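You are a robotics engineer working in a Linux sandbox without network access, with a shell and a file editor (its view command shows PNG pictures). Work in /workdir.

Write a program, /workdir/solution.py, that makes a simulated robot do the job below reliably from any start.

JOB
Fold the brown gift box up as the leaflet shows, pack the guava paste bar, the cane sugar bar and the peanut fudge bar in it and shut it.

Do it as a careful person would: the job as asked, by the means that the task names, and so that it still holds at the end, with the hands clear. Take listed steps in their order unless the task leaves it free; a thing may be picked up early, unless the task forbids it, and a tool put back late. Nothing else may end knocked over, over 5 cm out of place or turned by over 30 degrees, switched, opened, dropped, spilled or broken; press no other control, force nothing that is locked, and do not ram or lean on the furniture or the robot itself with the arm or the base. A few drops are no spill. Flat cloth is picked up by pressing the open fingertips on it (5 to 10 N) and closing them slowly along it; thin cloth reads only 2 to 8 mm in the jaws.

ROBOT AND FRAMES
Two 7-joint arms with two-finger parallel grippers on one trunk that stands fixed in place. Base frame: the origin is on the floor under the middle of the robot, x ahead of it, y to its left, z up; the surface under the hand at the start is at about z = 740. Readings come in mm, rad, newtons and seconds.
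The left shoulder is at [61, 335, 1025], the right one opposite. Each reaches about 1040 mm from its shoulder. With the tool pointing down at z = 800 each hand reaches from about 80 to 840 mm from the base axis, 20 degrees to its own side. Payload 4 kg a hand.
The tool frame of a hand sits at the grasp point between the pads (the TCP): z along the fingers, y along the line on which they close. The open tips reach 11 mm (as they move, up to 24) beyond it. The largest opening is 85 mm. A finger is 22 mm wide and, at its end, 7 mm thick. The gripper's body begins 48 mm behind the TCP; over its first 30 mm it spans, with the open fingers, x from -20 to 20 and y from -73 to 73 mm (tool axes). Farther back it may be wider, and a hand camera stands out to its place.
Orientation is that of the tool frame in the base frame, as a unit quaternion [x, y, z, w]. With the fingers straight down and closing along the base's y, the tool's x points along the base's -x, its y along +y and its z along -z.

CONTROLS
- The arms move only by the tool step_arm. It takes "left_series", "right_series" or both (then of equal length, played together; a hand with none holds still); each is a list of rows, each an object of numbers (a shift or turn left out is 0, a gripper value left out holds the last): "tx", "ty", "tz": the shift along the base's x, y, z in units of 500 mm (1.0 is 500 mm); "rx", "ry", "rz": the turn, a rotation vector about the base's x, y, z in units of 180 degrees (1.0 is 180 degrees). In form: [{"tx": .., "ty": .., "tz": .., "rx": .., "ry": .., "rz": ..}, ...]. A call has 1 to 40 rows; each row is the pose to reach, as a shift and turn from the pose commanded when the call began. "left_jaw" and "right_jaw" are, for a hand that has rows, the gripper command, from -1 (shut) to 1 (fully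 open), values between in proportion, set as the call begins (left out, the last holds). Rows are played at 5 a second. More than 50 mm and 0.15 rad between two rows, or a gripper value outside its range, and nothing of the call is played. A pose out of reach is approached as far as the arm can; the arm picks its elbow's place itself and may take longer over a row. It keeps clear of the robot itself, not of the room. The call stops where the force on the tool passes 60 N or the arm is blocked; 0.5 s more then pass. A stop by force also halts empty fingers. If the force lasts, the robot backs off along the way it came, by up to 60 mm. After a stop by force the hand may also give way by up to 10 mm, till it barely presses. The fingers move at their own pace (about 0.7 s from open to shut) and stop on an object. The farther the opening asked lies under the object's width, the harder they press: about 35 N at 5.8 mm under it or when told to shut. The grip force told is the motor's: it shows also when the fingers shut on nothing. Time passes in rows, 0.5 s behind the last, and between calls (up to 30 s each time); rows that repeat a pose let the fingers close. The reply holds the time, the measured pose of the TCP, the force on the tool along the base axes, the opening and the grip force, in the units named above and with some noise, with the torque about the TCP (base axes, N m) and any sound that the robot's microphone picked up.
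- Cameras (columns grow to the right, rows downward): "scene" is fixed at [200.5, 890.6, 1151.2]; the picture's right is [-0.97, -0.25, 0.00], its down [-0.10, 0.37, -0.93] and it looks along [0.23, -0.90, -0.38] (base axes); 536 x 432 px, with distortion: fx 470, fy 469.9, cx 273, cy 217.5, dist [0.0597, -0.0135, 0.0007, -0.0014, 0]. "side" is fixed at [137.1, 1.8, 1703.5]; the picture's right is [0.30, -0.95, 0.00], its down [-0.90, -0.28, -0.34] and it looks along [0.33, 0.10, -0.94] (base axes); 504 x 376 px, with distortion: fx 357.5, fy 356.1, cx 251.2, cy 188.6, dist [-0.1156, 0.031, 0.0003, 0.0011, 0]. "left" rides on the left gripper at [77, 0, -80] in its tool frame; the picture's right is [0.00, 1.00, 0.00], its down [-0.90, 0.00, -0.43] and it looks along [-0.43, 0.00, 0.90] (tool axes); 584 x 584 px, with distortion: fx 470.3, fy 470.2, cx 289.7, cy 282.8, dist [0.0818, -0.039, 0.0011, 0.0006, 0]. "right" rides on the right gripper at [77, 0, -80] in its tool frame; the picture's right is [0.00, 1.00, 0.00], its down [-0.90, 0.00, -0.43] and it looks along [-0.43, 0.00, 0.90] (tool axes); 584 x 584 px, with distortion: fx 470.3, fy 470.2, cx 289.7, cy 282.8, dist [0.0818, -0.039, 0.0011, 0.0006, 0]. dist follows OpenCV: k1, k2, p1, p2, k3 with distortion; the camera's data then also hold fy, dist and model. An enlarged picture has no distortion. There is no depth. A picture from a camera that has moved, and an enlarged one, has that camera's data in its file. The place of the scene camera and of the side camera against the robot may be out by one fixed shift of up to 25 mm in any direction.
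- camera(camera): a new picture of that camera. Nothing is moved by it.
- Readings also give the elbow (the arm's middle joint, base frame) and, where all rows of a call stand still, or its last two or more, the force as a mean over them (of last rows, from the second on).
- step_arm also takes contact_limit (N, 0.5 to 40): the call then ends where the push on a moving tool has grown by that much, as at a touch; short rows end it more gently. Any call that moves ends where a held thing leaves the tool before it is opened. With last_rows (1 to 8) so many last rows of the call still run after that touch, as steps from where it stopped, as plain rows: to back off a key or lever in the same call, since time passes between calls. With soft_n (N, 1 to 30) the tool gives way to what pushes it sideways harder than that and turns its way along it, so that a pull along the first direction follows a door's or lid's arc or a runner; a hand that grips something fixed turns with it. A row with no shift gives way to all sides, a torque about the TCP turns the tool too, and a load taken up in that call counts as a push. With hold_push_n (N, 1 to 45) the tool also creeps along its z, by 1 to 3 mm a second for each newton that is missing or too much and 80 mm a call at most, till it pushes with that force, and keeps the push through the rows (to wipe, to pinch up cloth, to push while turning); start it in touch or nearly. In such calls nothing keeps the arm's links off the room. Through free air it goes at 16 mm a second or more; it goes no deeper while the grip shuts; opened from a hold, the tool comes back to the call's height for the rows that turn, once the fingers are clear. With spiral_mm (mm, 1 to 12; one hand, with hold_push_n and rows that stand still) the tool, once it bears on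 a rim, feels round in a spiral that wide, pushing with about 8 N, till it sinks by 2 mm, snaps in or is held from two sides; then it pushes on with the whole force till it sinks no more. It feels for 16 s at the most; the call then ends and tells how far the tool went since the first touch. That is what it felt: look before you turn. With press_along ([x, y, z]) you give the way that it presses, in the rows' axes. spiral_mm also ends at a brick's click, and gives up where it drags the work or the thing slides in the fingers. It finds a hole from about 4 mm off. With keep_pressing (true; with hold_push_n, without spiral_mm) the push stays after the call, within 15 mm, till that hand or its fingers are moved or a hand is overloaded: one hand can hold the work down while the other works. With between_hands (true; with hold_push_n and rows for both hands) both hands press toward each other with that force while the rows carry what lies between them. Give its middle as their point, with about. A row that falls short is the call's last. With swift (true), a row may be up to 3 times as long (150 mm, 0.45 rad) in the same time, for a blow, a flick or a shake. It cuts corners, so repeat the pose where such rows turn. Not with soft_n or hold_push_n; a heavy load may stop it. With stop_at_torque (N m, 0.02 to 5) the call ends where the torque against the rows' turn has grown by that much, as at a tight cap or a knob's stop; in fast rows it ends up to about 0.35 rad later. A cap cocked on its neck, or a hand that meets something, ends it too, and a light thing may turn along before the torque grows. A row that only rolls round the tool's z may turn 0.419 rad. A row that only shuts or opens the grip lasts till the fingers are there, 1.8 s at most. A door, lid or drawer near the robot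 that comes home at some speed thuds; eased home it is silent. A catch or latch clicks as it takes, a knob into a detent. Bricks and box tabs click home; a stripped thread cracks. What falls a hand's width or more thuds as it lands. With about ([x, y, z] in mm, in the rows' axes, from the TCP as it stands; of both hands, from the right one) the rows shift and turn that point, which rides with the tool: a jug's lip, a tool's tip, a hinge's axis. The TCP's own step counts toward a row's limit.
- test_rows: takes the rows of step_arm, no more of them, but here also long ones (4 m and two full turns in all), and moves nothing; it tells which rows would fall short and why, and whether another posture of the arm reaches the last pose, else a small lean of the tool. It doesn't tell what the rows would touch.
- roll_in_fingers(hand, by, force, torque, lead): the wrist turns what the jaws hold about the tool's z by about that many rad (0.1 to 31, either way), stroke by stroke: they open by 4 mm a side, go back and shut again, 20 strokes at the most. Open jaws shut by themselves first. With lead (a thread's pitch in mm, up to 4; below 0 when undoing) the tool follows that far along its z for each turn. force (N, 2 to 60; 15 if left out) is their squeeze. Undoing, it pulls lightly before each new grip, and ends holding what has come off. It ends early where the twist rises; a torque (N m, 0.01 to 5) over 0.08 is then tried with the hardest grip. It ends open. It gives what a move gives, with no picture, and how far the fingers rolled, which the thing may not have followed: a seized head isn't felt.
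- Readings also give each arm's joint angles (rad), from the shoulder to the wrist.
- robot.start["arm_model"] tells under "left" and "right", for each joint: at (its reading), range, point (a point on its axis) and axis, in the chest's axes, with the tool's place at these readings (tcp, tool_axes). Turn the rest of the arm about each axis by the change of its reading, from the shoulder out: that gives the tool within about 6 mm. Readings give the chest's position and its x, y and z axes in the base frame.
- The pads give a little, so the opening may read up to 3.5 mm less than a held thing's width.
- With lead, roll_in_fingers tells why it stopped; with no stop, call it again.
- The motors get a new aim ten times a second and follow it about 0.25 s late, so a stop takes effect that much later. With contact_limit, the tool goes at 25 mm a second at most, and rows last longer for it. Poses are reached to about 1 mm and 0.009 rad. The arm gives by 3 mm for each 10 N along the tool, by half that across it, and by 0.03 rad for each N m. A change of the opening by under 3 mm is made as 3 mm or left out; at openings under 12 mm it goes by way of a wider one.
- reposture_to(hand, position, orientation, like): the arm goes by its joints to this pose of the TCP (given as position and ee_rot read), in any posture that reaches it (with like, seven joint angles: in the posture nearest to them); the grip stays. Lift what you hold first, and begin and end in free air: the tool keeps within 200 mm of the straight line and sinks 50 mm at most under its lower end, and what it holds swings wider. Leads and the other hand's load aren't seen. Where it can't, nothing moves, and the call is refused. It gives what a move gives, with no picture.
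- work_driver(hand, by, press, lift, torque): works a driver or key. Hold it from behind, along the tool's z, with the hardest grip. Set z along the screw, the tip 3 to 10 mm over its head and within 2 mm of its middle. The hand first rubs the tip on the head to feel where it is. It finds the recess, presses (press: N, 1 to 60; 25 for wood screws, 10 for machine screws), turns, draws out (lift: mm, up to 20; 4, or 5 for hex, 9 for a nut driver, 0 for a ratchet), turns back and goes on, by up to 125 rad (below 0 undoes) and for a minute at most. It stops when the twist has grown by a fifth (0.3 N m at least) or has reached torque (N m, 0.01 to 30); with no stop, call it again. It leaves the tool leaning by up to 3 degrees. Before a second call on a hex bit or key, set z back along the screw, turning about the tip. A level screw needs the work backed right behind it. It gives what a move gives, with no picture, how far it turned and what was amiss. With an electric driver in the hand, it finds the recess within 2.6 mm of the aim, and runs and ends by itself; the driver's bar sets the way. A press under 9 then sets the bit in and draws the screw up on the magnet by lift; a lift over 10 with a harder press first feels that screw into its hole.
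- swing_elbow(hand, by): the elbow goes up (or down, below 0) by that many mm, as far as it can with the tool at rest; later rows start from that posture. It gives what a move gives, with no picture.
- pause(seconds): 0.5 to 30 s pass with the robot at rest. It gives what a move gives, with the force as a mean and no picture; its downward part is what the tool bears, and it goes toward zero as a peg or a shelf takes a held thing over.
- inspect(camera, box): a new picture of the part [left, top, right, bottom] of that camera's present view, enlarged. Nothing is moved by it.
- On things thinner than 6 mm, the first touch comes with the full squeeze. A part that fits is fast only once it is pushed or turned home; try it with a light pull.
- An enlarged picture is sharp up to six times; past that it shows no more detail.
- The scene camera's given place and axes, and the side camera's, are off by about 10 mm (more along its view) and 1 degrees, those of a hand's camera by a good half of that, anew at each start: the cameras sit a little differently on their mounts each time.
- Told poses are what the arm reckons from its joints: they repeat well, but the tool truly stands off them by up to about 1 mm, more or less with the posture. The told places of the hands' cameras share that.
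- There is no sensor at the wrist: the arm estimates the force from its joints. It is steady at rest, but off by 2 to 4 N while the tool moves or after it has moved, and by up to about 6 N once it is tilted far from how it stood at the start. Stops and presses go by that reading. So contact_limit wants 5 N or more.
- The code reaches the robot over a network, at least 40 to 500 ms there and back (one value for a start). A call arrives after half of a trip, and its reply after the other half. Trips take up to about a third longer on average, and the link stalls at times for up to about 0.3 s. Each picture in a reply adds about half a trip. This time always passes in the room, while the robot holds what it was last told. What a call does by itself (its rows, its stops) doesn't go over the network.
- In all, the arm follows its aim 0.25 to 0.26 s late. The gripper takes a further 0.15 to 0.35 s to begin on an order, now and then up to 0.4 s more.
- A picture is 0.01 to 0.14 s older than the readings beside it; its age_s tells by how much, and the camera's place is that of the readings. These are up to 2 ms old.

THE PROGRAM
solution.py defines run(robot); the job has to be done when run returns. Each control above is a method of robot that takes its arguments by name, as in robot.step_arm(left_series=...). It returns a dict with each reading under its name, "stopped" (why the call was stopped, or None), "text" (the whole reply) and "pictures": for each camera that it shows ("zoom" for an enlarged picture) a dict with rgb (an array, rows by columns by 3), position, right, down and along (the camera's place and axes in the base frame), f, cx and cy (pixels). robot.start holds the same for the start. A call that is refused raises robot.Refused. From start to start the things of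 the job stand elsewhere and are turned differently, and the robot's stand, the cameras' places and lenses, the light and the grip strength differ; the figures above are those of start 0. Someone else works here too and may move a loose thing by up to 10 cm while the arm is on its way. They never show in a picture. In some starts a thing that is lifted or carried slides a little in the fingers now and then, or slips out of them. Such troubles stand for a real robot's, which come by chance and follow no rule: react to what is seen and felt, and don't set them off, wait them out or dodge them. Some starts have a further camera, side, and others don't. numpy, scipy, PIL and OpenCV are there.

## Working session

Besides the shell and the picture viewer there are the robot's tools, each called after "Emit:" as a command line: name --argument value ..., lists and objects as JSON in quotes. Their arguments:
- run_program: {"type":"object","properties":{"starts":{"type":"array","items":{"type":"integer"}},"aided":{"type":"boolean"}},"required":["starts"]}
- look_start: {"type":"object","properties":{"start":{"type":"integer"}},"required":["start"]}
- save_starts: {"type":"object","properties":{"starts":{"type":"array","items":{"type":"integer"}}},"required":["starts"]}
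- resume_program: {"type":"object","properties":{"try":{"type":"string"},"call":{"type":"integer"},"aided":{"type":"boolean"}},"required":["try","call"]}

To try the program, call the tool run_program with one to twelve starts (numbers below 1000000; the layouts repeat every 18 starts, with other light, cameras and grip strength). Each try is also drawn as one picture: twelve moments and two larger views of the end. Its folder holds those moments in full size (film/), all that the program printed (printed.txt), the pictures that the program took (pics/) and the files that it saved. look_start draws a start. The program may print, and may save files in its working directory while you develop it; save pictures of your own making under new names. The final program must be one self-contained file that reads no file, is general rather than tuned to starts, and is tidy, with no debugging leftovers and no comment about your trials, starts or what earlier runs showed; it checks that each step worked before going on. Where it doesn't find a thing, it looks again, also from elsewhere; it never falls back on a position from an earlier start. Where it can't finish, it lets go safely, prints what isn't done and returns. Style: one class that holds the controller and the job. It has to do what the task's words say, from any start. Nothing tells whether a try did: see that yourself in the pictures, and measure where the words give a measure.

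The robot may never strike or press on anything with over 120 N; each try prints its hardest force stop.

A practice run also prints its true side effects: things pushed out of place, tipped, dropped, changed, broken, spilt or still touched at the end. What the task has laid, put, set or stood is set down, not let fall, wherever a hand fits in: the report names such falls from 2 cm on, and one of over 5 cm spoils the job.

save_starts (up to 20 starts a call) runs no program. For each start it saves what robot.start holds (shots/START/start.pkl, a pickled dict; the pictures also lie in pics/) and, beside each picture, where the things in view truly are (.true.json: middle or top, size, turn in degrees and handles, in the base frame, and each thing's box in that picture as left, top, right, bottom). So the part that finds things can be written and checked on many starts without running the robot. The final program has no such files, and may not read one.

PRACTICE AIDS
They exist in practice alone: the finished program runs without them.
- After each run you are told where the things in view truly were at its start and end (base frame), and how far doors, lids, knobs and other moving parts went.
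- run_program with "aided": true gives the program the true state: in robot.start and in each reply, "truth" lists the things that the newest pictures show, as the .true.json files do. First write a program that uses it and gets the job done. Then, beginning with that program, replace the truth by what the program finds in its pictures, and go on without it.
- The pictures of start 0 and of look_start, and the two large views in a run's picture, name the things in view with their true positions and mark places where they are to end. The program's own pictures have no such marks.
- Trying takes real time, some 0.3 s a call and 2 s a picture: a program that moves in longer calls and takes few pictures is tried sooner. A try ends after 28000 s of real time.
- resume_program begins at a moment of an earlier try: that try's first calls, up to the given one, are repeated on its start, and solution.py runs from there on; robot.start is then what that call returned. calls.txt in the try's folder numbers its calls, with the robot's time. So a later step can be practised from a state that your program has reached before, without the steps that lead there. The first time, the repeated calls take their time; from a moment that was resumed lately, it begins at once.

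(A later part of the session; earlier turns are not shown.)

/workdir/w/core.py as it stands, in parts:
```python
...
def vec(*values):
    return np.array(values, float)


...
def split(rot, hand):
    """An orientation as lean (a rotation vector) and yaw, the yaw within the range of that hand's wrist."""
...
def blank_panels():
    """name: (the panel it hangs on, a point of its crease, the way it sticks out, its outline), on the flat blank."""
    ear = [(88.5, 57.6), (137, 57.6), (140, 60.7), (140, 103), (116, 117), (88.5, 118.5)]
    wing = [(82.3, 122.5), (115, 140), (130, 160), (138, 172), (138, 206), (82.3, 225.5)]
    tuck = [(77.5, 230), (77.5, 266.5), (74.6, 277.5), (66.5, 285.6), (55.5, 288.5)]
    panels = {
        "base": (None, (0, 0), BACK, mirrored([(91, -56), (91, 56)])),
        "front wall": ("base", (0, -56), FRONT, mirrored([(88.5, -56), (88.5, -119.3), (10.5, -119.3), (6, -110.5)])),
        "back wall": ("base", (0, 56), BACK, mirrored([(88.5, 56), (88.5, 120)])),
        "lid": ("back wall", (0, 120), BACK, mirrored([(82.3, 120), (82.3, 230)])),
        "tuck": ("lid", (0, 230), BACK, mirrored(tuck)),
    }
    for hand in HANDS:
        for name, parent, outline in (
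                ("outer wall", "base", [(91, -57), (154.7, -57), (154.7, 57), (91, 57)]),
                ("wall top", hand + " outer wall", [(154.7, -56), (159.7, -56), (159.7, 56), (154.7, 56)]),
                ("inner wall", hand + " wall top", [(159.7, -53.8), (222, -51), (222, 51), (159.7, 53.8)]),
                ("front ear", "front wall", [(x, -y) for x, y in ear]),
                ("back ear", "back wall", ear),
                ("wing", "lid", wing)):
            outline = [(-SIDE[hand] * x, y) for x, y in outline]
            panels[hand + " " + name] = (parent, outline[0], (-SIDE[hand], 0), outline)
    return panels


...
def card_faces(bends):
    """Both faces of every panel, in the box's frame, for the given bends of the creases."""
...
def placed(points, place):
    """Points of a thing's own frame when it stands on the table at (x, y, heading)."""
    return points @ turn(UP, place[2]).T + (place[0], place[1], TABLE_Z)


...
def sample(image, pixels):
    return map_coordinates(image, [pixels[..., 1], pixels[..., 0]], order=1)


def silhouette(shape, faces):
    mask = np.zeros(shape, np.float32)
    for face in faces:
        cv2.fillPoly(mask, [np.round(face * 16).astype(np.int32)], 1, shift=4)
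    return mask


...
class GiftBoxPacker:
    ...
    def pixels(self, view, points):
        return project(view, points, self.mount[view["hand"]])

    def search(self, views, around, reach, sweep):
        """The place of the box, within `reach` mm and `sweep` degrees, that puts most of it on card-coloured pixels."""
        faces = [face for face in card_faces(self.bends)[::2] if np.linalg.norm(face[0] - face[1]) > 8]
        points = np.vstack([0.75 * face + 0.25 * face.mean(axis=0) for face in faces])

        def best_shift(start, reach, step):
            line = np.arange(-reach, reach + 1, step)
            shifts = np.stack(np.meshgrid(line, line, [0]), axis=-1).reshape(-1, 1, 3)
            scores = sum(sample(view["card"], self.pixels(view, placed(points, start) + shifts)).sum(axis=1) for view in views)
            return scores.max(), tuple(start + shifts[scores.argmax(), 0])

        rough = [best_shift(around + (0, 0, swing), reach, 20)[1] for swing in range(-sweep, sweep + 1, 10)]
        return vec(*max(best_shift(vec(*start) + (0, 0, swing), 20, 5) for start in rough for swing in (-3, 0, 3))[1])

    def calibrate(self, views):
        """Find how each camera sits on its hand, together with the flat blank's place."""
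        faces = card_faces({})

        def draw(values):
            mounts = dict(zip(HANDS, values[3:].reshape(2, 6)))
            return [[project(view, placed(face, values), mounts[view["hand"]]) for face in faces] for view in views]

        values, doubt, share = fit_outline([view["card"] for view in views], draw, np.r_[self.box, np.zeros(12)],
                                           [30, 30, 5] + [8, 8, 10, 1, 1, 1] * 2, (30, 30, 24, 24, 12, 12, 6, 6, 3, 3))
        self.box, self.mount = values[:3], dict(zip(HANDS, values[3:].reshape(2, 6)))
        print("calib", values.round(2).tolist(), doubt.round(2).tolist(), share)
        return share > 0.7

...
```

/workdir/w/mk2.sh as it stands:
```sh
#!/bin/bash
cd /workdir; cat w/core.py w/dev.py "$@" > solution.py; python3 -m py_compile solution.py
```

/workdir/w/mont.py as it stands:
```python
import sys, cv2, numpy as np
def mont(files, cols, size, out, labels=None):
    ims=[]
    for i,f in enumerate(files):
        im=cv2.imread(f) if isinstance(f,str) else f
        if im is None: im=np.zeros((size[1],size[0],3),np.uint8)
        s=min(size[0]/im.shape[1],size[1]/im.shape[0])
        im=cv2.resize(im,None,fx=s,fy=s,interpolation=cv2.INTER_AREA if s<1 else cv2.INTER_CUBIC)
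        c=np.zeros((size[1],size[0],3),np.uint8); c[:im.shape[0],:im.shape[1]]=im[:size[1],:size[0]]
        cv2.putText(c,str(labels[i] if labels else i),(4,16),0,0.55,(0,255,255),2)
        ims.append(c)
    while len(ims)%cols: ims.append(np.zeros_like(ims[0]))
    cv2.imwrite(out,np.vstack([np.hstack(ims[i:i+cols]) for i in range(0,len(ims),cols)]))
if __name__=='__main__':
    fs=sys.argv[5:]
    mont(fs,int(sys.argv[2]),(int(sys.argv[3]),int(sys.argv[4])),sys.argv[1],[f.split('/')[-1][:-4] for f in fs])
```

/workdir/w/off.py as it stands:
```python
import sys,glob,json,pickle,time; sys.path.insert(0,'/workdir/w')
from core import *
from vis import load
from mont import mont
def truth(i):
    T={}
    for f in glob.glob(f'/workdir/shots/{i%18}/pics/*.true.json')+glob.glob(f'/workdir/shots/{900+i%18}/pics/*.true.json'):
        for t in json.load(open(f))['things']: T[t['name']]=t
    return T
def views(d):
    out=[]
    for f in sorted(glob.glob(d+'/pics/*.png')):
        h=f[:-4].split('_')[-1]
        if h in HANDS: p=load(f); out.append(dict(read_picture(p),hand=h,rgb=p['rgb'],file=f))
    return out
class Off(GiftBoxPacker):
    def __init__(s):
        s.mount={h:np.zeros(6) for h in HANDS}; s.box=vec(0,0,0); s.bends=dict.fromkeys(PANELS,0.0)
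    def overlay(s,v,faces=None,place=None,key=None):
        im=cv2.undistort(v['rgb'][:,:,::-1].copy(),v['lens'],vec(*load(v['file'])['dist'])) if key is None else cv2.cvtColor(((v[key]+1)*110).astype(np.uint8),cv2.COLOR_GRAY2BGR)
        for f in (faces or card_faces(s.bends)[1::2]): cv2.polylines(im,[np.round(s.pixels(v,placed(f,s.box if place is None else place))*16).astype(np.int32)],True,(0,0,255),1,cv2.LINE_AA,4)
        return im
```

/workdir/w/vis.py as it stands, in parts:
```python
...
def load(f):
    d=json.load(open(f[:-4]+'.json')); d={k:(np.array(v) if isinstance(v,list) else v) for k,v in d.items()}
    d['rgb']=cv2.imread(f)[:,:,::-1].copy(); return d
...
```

View /tmp/m.png

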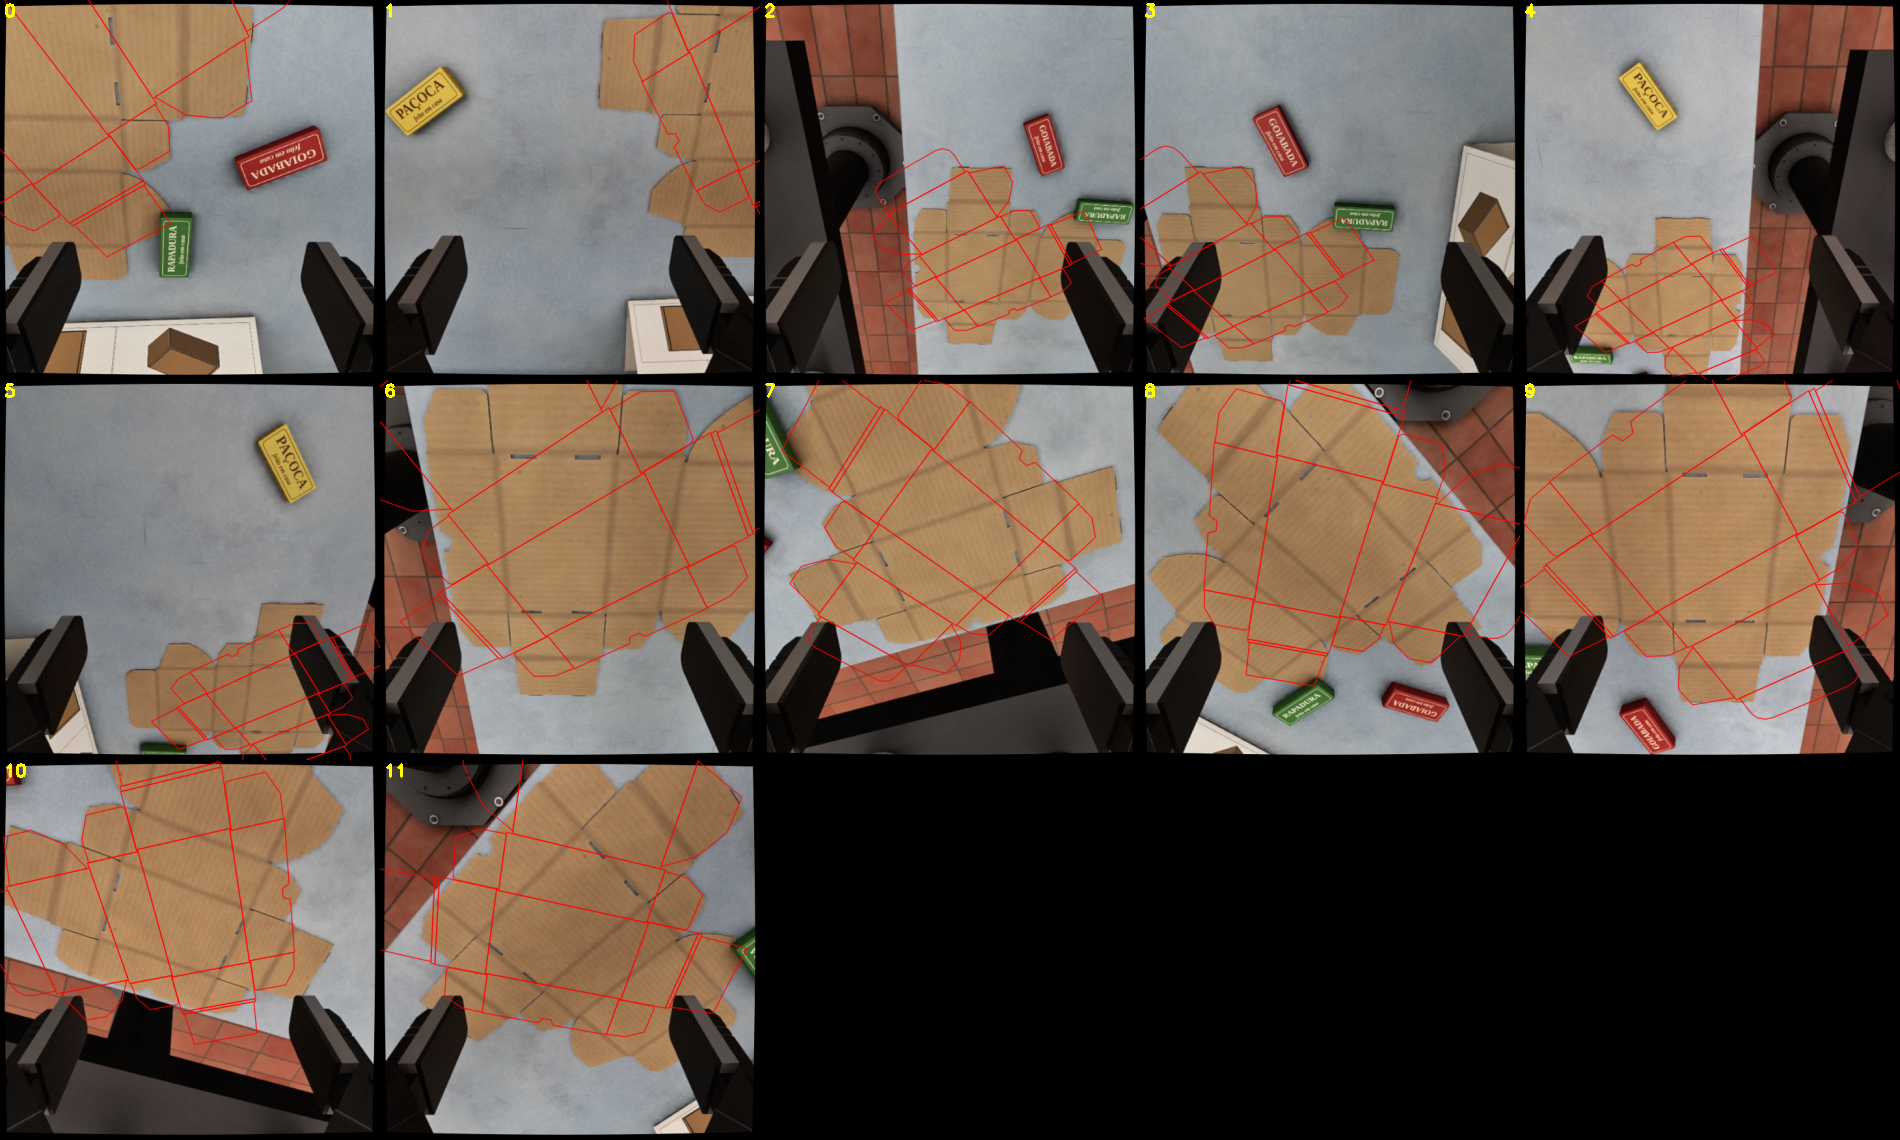

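```bash
cd /workdir; python3 - <<'E'
s=open('w/core.py').read()
a=s.index("    def search(self"); b=s.index("    def calibrate(")
s=s[:a]+'''    def drawn(self, view, faces, place):
        return [self.pixels(view, placed(face, place)) for face in faces]

    def cover(self, views, faces, place):
        """Card pixels less table pixels under the faces."""
        return sum(np.vdot(view["card"], silhouette(view["card"].shape, self.drawn(view, faces, place))) for view in views)

    def search(self, views, around, reach, sweep):
        """The place of the box, within `reach` mm and `sweep` degrees, at which it covers most card."""
        faces = card_faces(self.bends)[::2]
        points = np.vstack([0.75 * face + 0.25 * face.mean(axis=0) for face in faces])

        def best_shift(start, reach, step):
            line = np.arange(-reach, reach + 1, step)
            shifts = np.stack(np.meshgrid(line, line, [0]), axis=-1).reshape(-1, 1, 3)
            scores = sum(sample(view["card"], self.pixels(view, placed(points, start) + shifts)).sum(axis=1) for view in views)
            return start + shifts[scores.argmax(), 0]

        rough = [best_shift(around + (0, 0, swing), reach, 20) for swing in range(-sweep, sweep + 1, 10)]
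        finer = [best_shift(start + (0, 0, swing), 20, 5) for start in rough for swing in (-3, 0, 3)]
        return max(finer, key=lambda place: self.cover(views, faces, place))

'''+s[b:]
open('w/core.py','w').write(s)
E
cat > w/c3.py <<'E'
from off import *
from vis import grid
X,Y=np.meshgrid(np.arange(-240,240,0.5),np.arange(300,-130,-0.5)); P=np.dstack([X,Y,X*0+1]); acc=np.zeros(X.shape); n=np.zeros(X.shape)
for d in sorted(glob.glob('/workdir/runs/044*')):
    i=int(d.split('start')[-1]); V=views(d)[2:]; s=Off(); b=truth(i)['brown gift box']; t0=time.time()
    s.box=s.search(V[:4],vec(520,0,-90),320,180); print(i,s.box,b['centre'],b['yaw'],'%.1f'%(time.time()-t0),end=' '); s.calibrate(V)
    pickle.dump((s.box,s.mount),open(d+'/cal.pkl','wb'))
    for v in V[4:]:
        e=sample(v['card'],s.pixels(v,placed(P,s.box))); k=abs(e)>0; acc+=e; n+=cv2.dilate((abs(e)>0.7).astype(np.uint8),np.ones((7,7)))*k
m=acc/np.maximum(n,1); np.save('/tmp/blank.npy',m)
E
cd w; python3 c3.py | cut -c1-95; python3 - <<'E'
from off import *
m=np.load('/tmp/blank.npy'); m=(m+m[:,::-1][:,np.r_[0,0:959]])/2
c=max(cv2.findContours((m>0).astype(np.uint8),cv2.RETR_EXTERNAL,cv2.CHAIN_APPROX_NONE)[0],key=len)
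p=cv2.approxPolyDP(c,0.9,True)[:,0]; q=np.c_[p[:,0]/2-240,300-p[:,1]/2]; print([tuple(x) for x in q[q[:,0]>=-1].tolist()])
E
```

```text
900 [355.  20. -53.] [356.0, 31.0, 741.0] -54.0 1.2 calib [355.89, 29.92, -54.33, -0.93, -0.65,
901 [ 410.   10. -120.] [408.0, 7.0, 741.0] -119.0 1.2 calib [408.99, 6.97, -118.81, 3.87, 1.68
902 [370.  80. -80.] [367.0, 73.0, 741.0] -81.0 1.2 calib [367.54, 72.43, -80.64, -3.62, 4.19, 
903 [ 435.    5. -140.] [433.0, 9.0, 741.0] -140.0 1.3 calib [432.72, 8.51, -139.66, 0.23, -3.2
904 [470.  80. -83.] [469.0, 84.0, 741.0] -84.0 1.4 calib [468.59, 83.15, -83.58, 0.97, -5.63, 
905 [490.  -5. -43.] [488.0, 0.0, 741.0] -43.0 1.6 calib [487.85, -0.47, -43.72, -0.68, -0.38, 
906 [395. -25. -53.] [399.0, -31.0, 741.0] -52.0 1.5 calib [399.11, -30.61, -52.26, 2.43, -0.85
907 [430. 225. -73.] [435.0, 217.0, 741.0] -72.0 1.5 calib [433.41, 216.72, -71.89, -2.68, -2.9
908 [455.  50. -90.] [449.0, 46.0, 741.0] -91.0 1.6 calib [448.52, 45.69, -90.63, 0.57, 0.71, -
[(-1.0, -108.5), (5.5, -110.0), (9.5, -114.0), (11.0, -118.0), (13.0, -119.5), (87.0, -119.5), (90.0, -118.0), (114.5, -116.5), (123.0, -112.5), (137.0, -104.5), (140.0, -102.0), (140.5, -99.5), (140.5, -80.0), (140.0, -79.5), (140.5, -65.5), (140.0, -62.5), (137.5, -59.0), (138.5, -57.0), (139.5, -56.5), (153.5, -56.5), (156.5, -53.5), (158.0, -53.0), (173.0, -53.0), (173.5, -52.5), (212.5, -51.0), (221.0, -50.0), (222.0, -49.0), (222.5, -41.0), (224.0, -38.0), (224.0, -21.0), (222.5, -17.5), (222.5, 13.0), (222.0, 13.5), (222.0, 17.5), (224.0, 22.5), (224.0, 37.5), (222.0, 42.5), (222.0, 49.5), (219.5, 51.0), (170.0, 53.0), (169.5, 53.5), (158.0, 53.5), (153.5, 57.0), (138.5, 57.5), (137.5, 59.5), (140.0, 63.5), (140.0, 102.0), (139.5, 103.0), (116.0, 116.5), (90.5, 118.5), (85.5, 122.0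), (87.0, 123.5), (93.5, 125.0), (101.5, 128.5), (112.5, 136.5), (123.0, 147.5), (129.0, 155.0), (138.0, 169.0), (138.5, 172.0), (138.0, 205.0), (136.5, 206.5), (86.5, 224.0), (83.0, 226.5), (82.5, 229.0), (78.5, 231.5), (78.0, 232.5), (78.0, 267.5), (77.0, 273.0), (73.0, 281.0), (70.0, 284.0), (65.0, 287.0), (55.5, 289.0), (25.5, 289.0), (25.0, 288.5), (22.0, 289.0), (15.5, 289.0), (15.0, 288.5), (14.0, 289.0)]
```

```bash
cd /workdir; python3 - <<'E'
s=open('w/core.py').read()
a=s.index("    ear = [(88.5"); b=s.index("    panels = {")
s=s[:a]+'''    ear = [(88.5, 57.6), (137, 57.6), (140.1, 62), (140.1, 102.5), (115.5, 116.6), (88.5, 118.5)]
    wing = [(82.3, 122.5), (93.5, 125), (102, 128.8), (113, 137), (129, 155), (138, 170), (138, 206), (82.3, 225.5)]
    tuck = [(77.8, 230), (77.8, 267), (75, 277.5), (66.7, 285.8), (55.5, 288.7)]
    inner = [(159.7, 53.4), (222, 50.6), (222.2, 41), (224, 38), (224, 21), (222.2, 18)]
'''+s[b:]
s=s.replace('[(159.7, -53.8), (222, -51), (222, 51), (159.7, 53.8)]),','inner + [(x, -y) for x, y in inner[::-1]]),')
s=s.replace('[(154.7, -56), (159.7, -56), (159.7, 56), (154.7, 56)]','[(154.7, -55), (159.7, -53.4), (159.7, 53.4), (154.7, 55)]')
s=s.replace('[(91, -57), (154.7, -57), (154.7, 57), (91, 57)]','[(91, -56.8), (154.7, -56.8), (154.7, 56.8), (91, 56.8)]')
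open('w/core.py','w').write(s)
E
cat > w/c4.py <<'E'
from off import *
X,Y=np.meshgrid(np.arange(1100,50,-5),np.arange(750,-750,-5),indexing='ij'); P=np.dstack([X,Y,X*0+740.])
ims=[]
for d in sorted(glob.glob('/workdir/runs/044*')):
    V=views(d)[2:]; s=Off(); s.box,s.mount=pickle.load(open(d+'/cal.pkl','rb'))
    W=[];L=[]
    for v in V:
        px=s.pixels(v,P); seen=sample((v['light']>-1.2).astype(np.float32),px)>0.99
        W.append(np.where(seen,sample(v['warm'],px),np.nan)); L.append(np.where(seen,sample(v['light'],px),np.nan))
    w=np.nan_to_num(np.nanmedian(W,0),nan=-0.2); l=np.nan_to_num(np.nanmedian(L,0),nan=-2)
    ims.append(cv2.applyColorMap(np.clip((w+0.2)/0.6*255,0,255).astype(np.uint8),cv2.COLORMAP_TURBO))
mont(ims,3,(600,420),'/tmp/m.png',list(range(9)))
E
cd w; python3 c4.py 2>/dev/null
```

```text
(no output)
```

View /tmp/m.png

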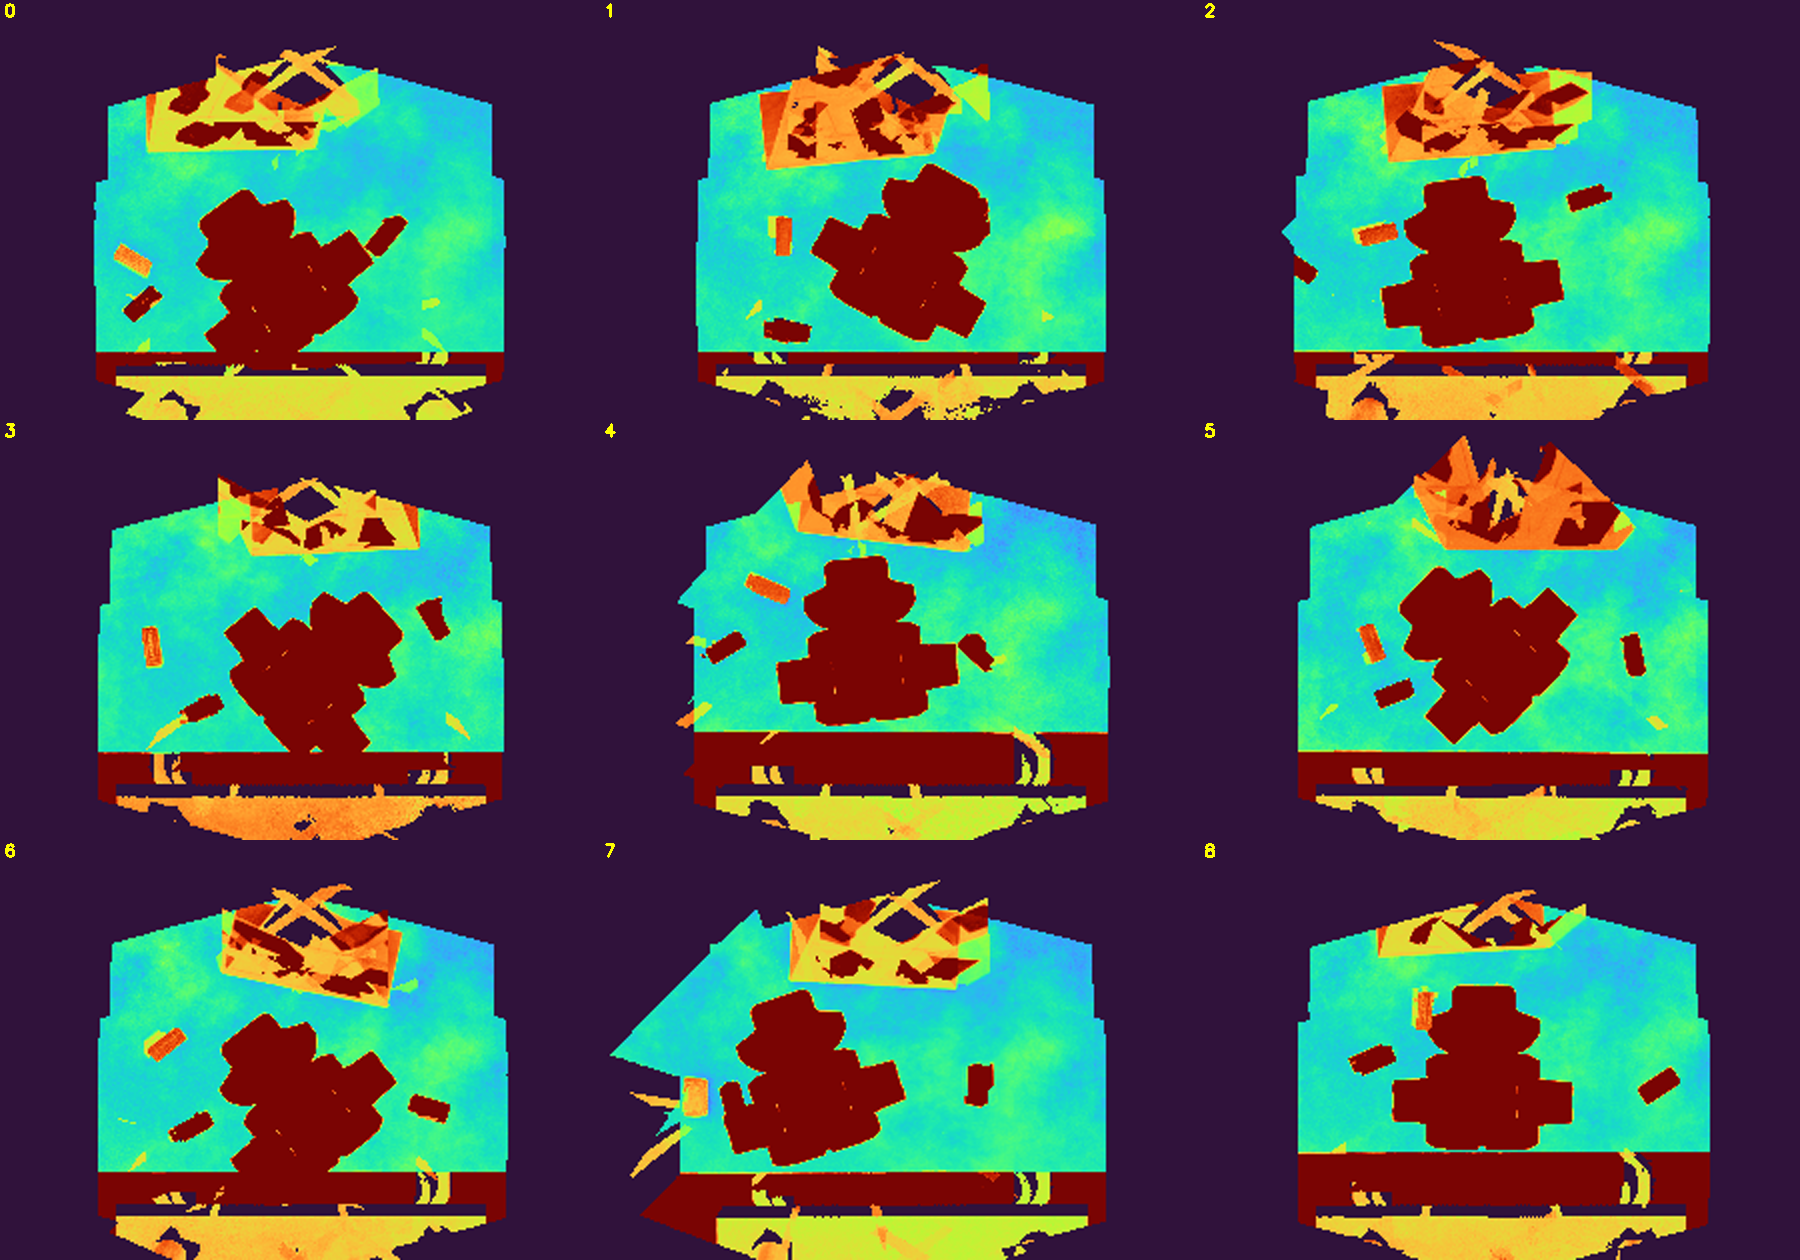

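```bash
cd /workdir; wc -l w/*.py
```

```text
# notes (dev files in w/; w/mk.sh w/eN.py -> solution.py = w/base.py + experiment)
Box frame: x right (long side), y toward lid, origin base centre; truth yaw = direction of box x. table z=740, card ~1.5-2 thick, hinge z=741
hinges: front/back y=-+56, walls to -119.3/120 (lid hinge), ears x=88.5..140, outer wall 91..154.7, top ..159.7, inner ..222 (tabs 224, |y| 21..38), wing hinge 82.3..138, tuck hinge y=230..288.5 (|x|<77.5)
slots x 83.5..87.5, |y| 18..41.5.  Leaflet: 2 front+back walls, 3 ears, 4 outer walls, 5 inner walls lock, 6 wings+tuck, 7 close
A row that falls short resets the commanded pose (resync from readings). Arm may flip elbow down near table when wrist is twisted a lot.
Wrist range: BOTH hands yaw +35..-315 (about +Z from start orientation; left near centre only to about +5). Beyond that the elbow flips down (bad).
   105 w/base.py
    28 w/c1.py
    17 w/c2.py
    10 w/c3.py
    12 w/c4.py
   735 w/core.py
   512 w/core_v1.py
    45 w/dev.py
    21 w/e1.py
    31 w/e10.py
    23 w/e2.py
    20 w/e3.py
    15 w/e4.py
    16 w/e5.py
    23 w/e6.py
    19 w/e7.py
    24 w/e8.py
    30 w/e9.py
    14 w/f1.py
     9 w/f2.py
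    13 w/f3.py
     9 w/f4.py
    11 w/f5.py
     7 w/f6.py
     7 w/f7.py
     5 w/g1.py
    35 w/kin.py
    18 w/log.py
    58 w/mock.py
    16 w/mont.py
    22 w/off.py
    17 w/t.py
    10 w/t2.py
    28 w/t3.py
    10 w/t4.py
     9 w/t5.py
    25 w/vis.py
  2009 total
```

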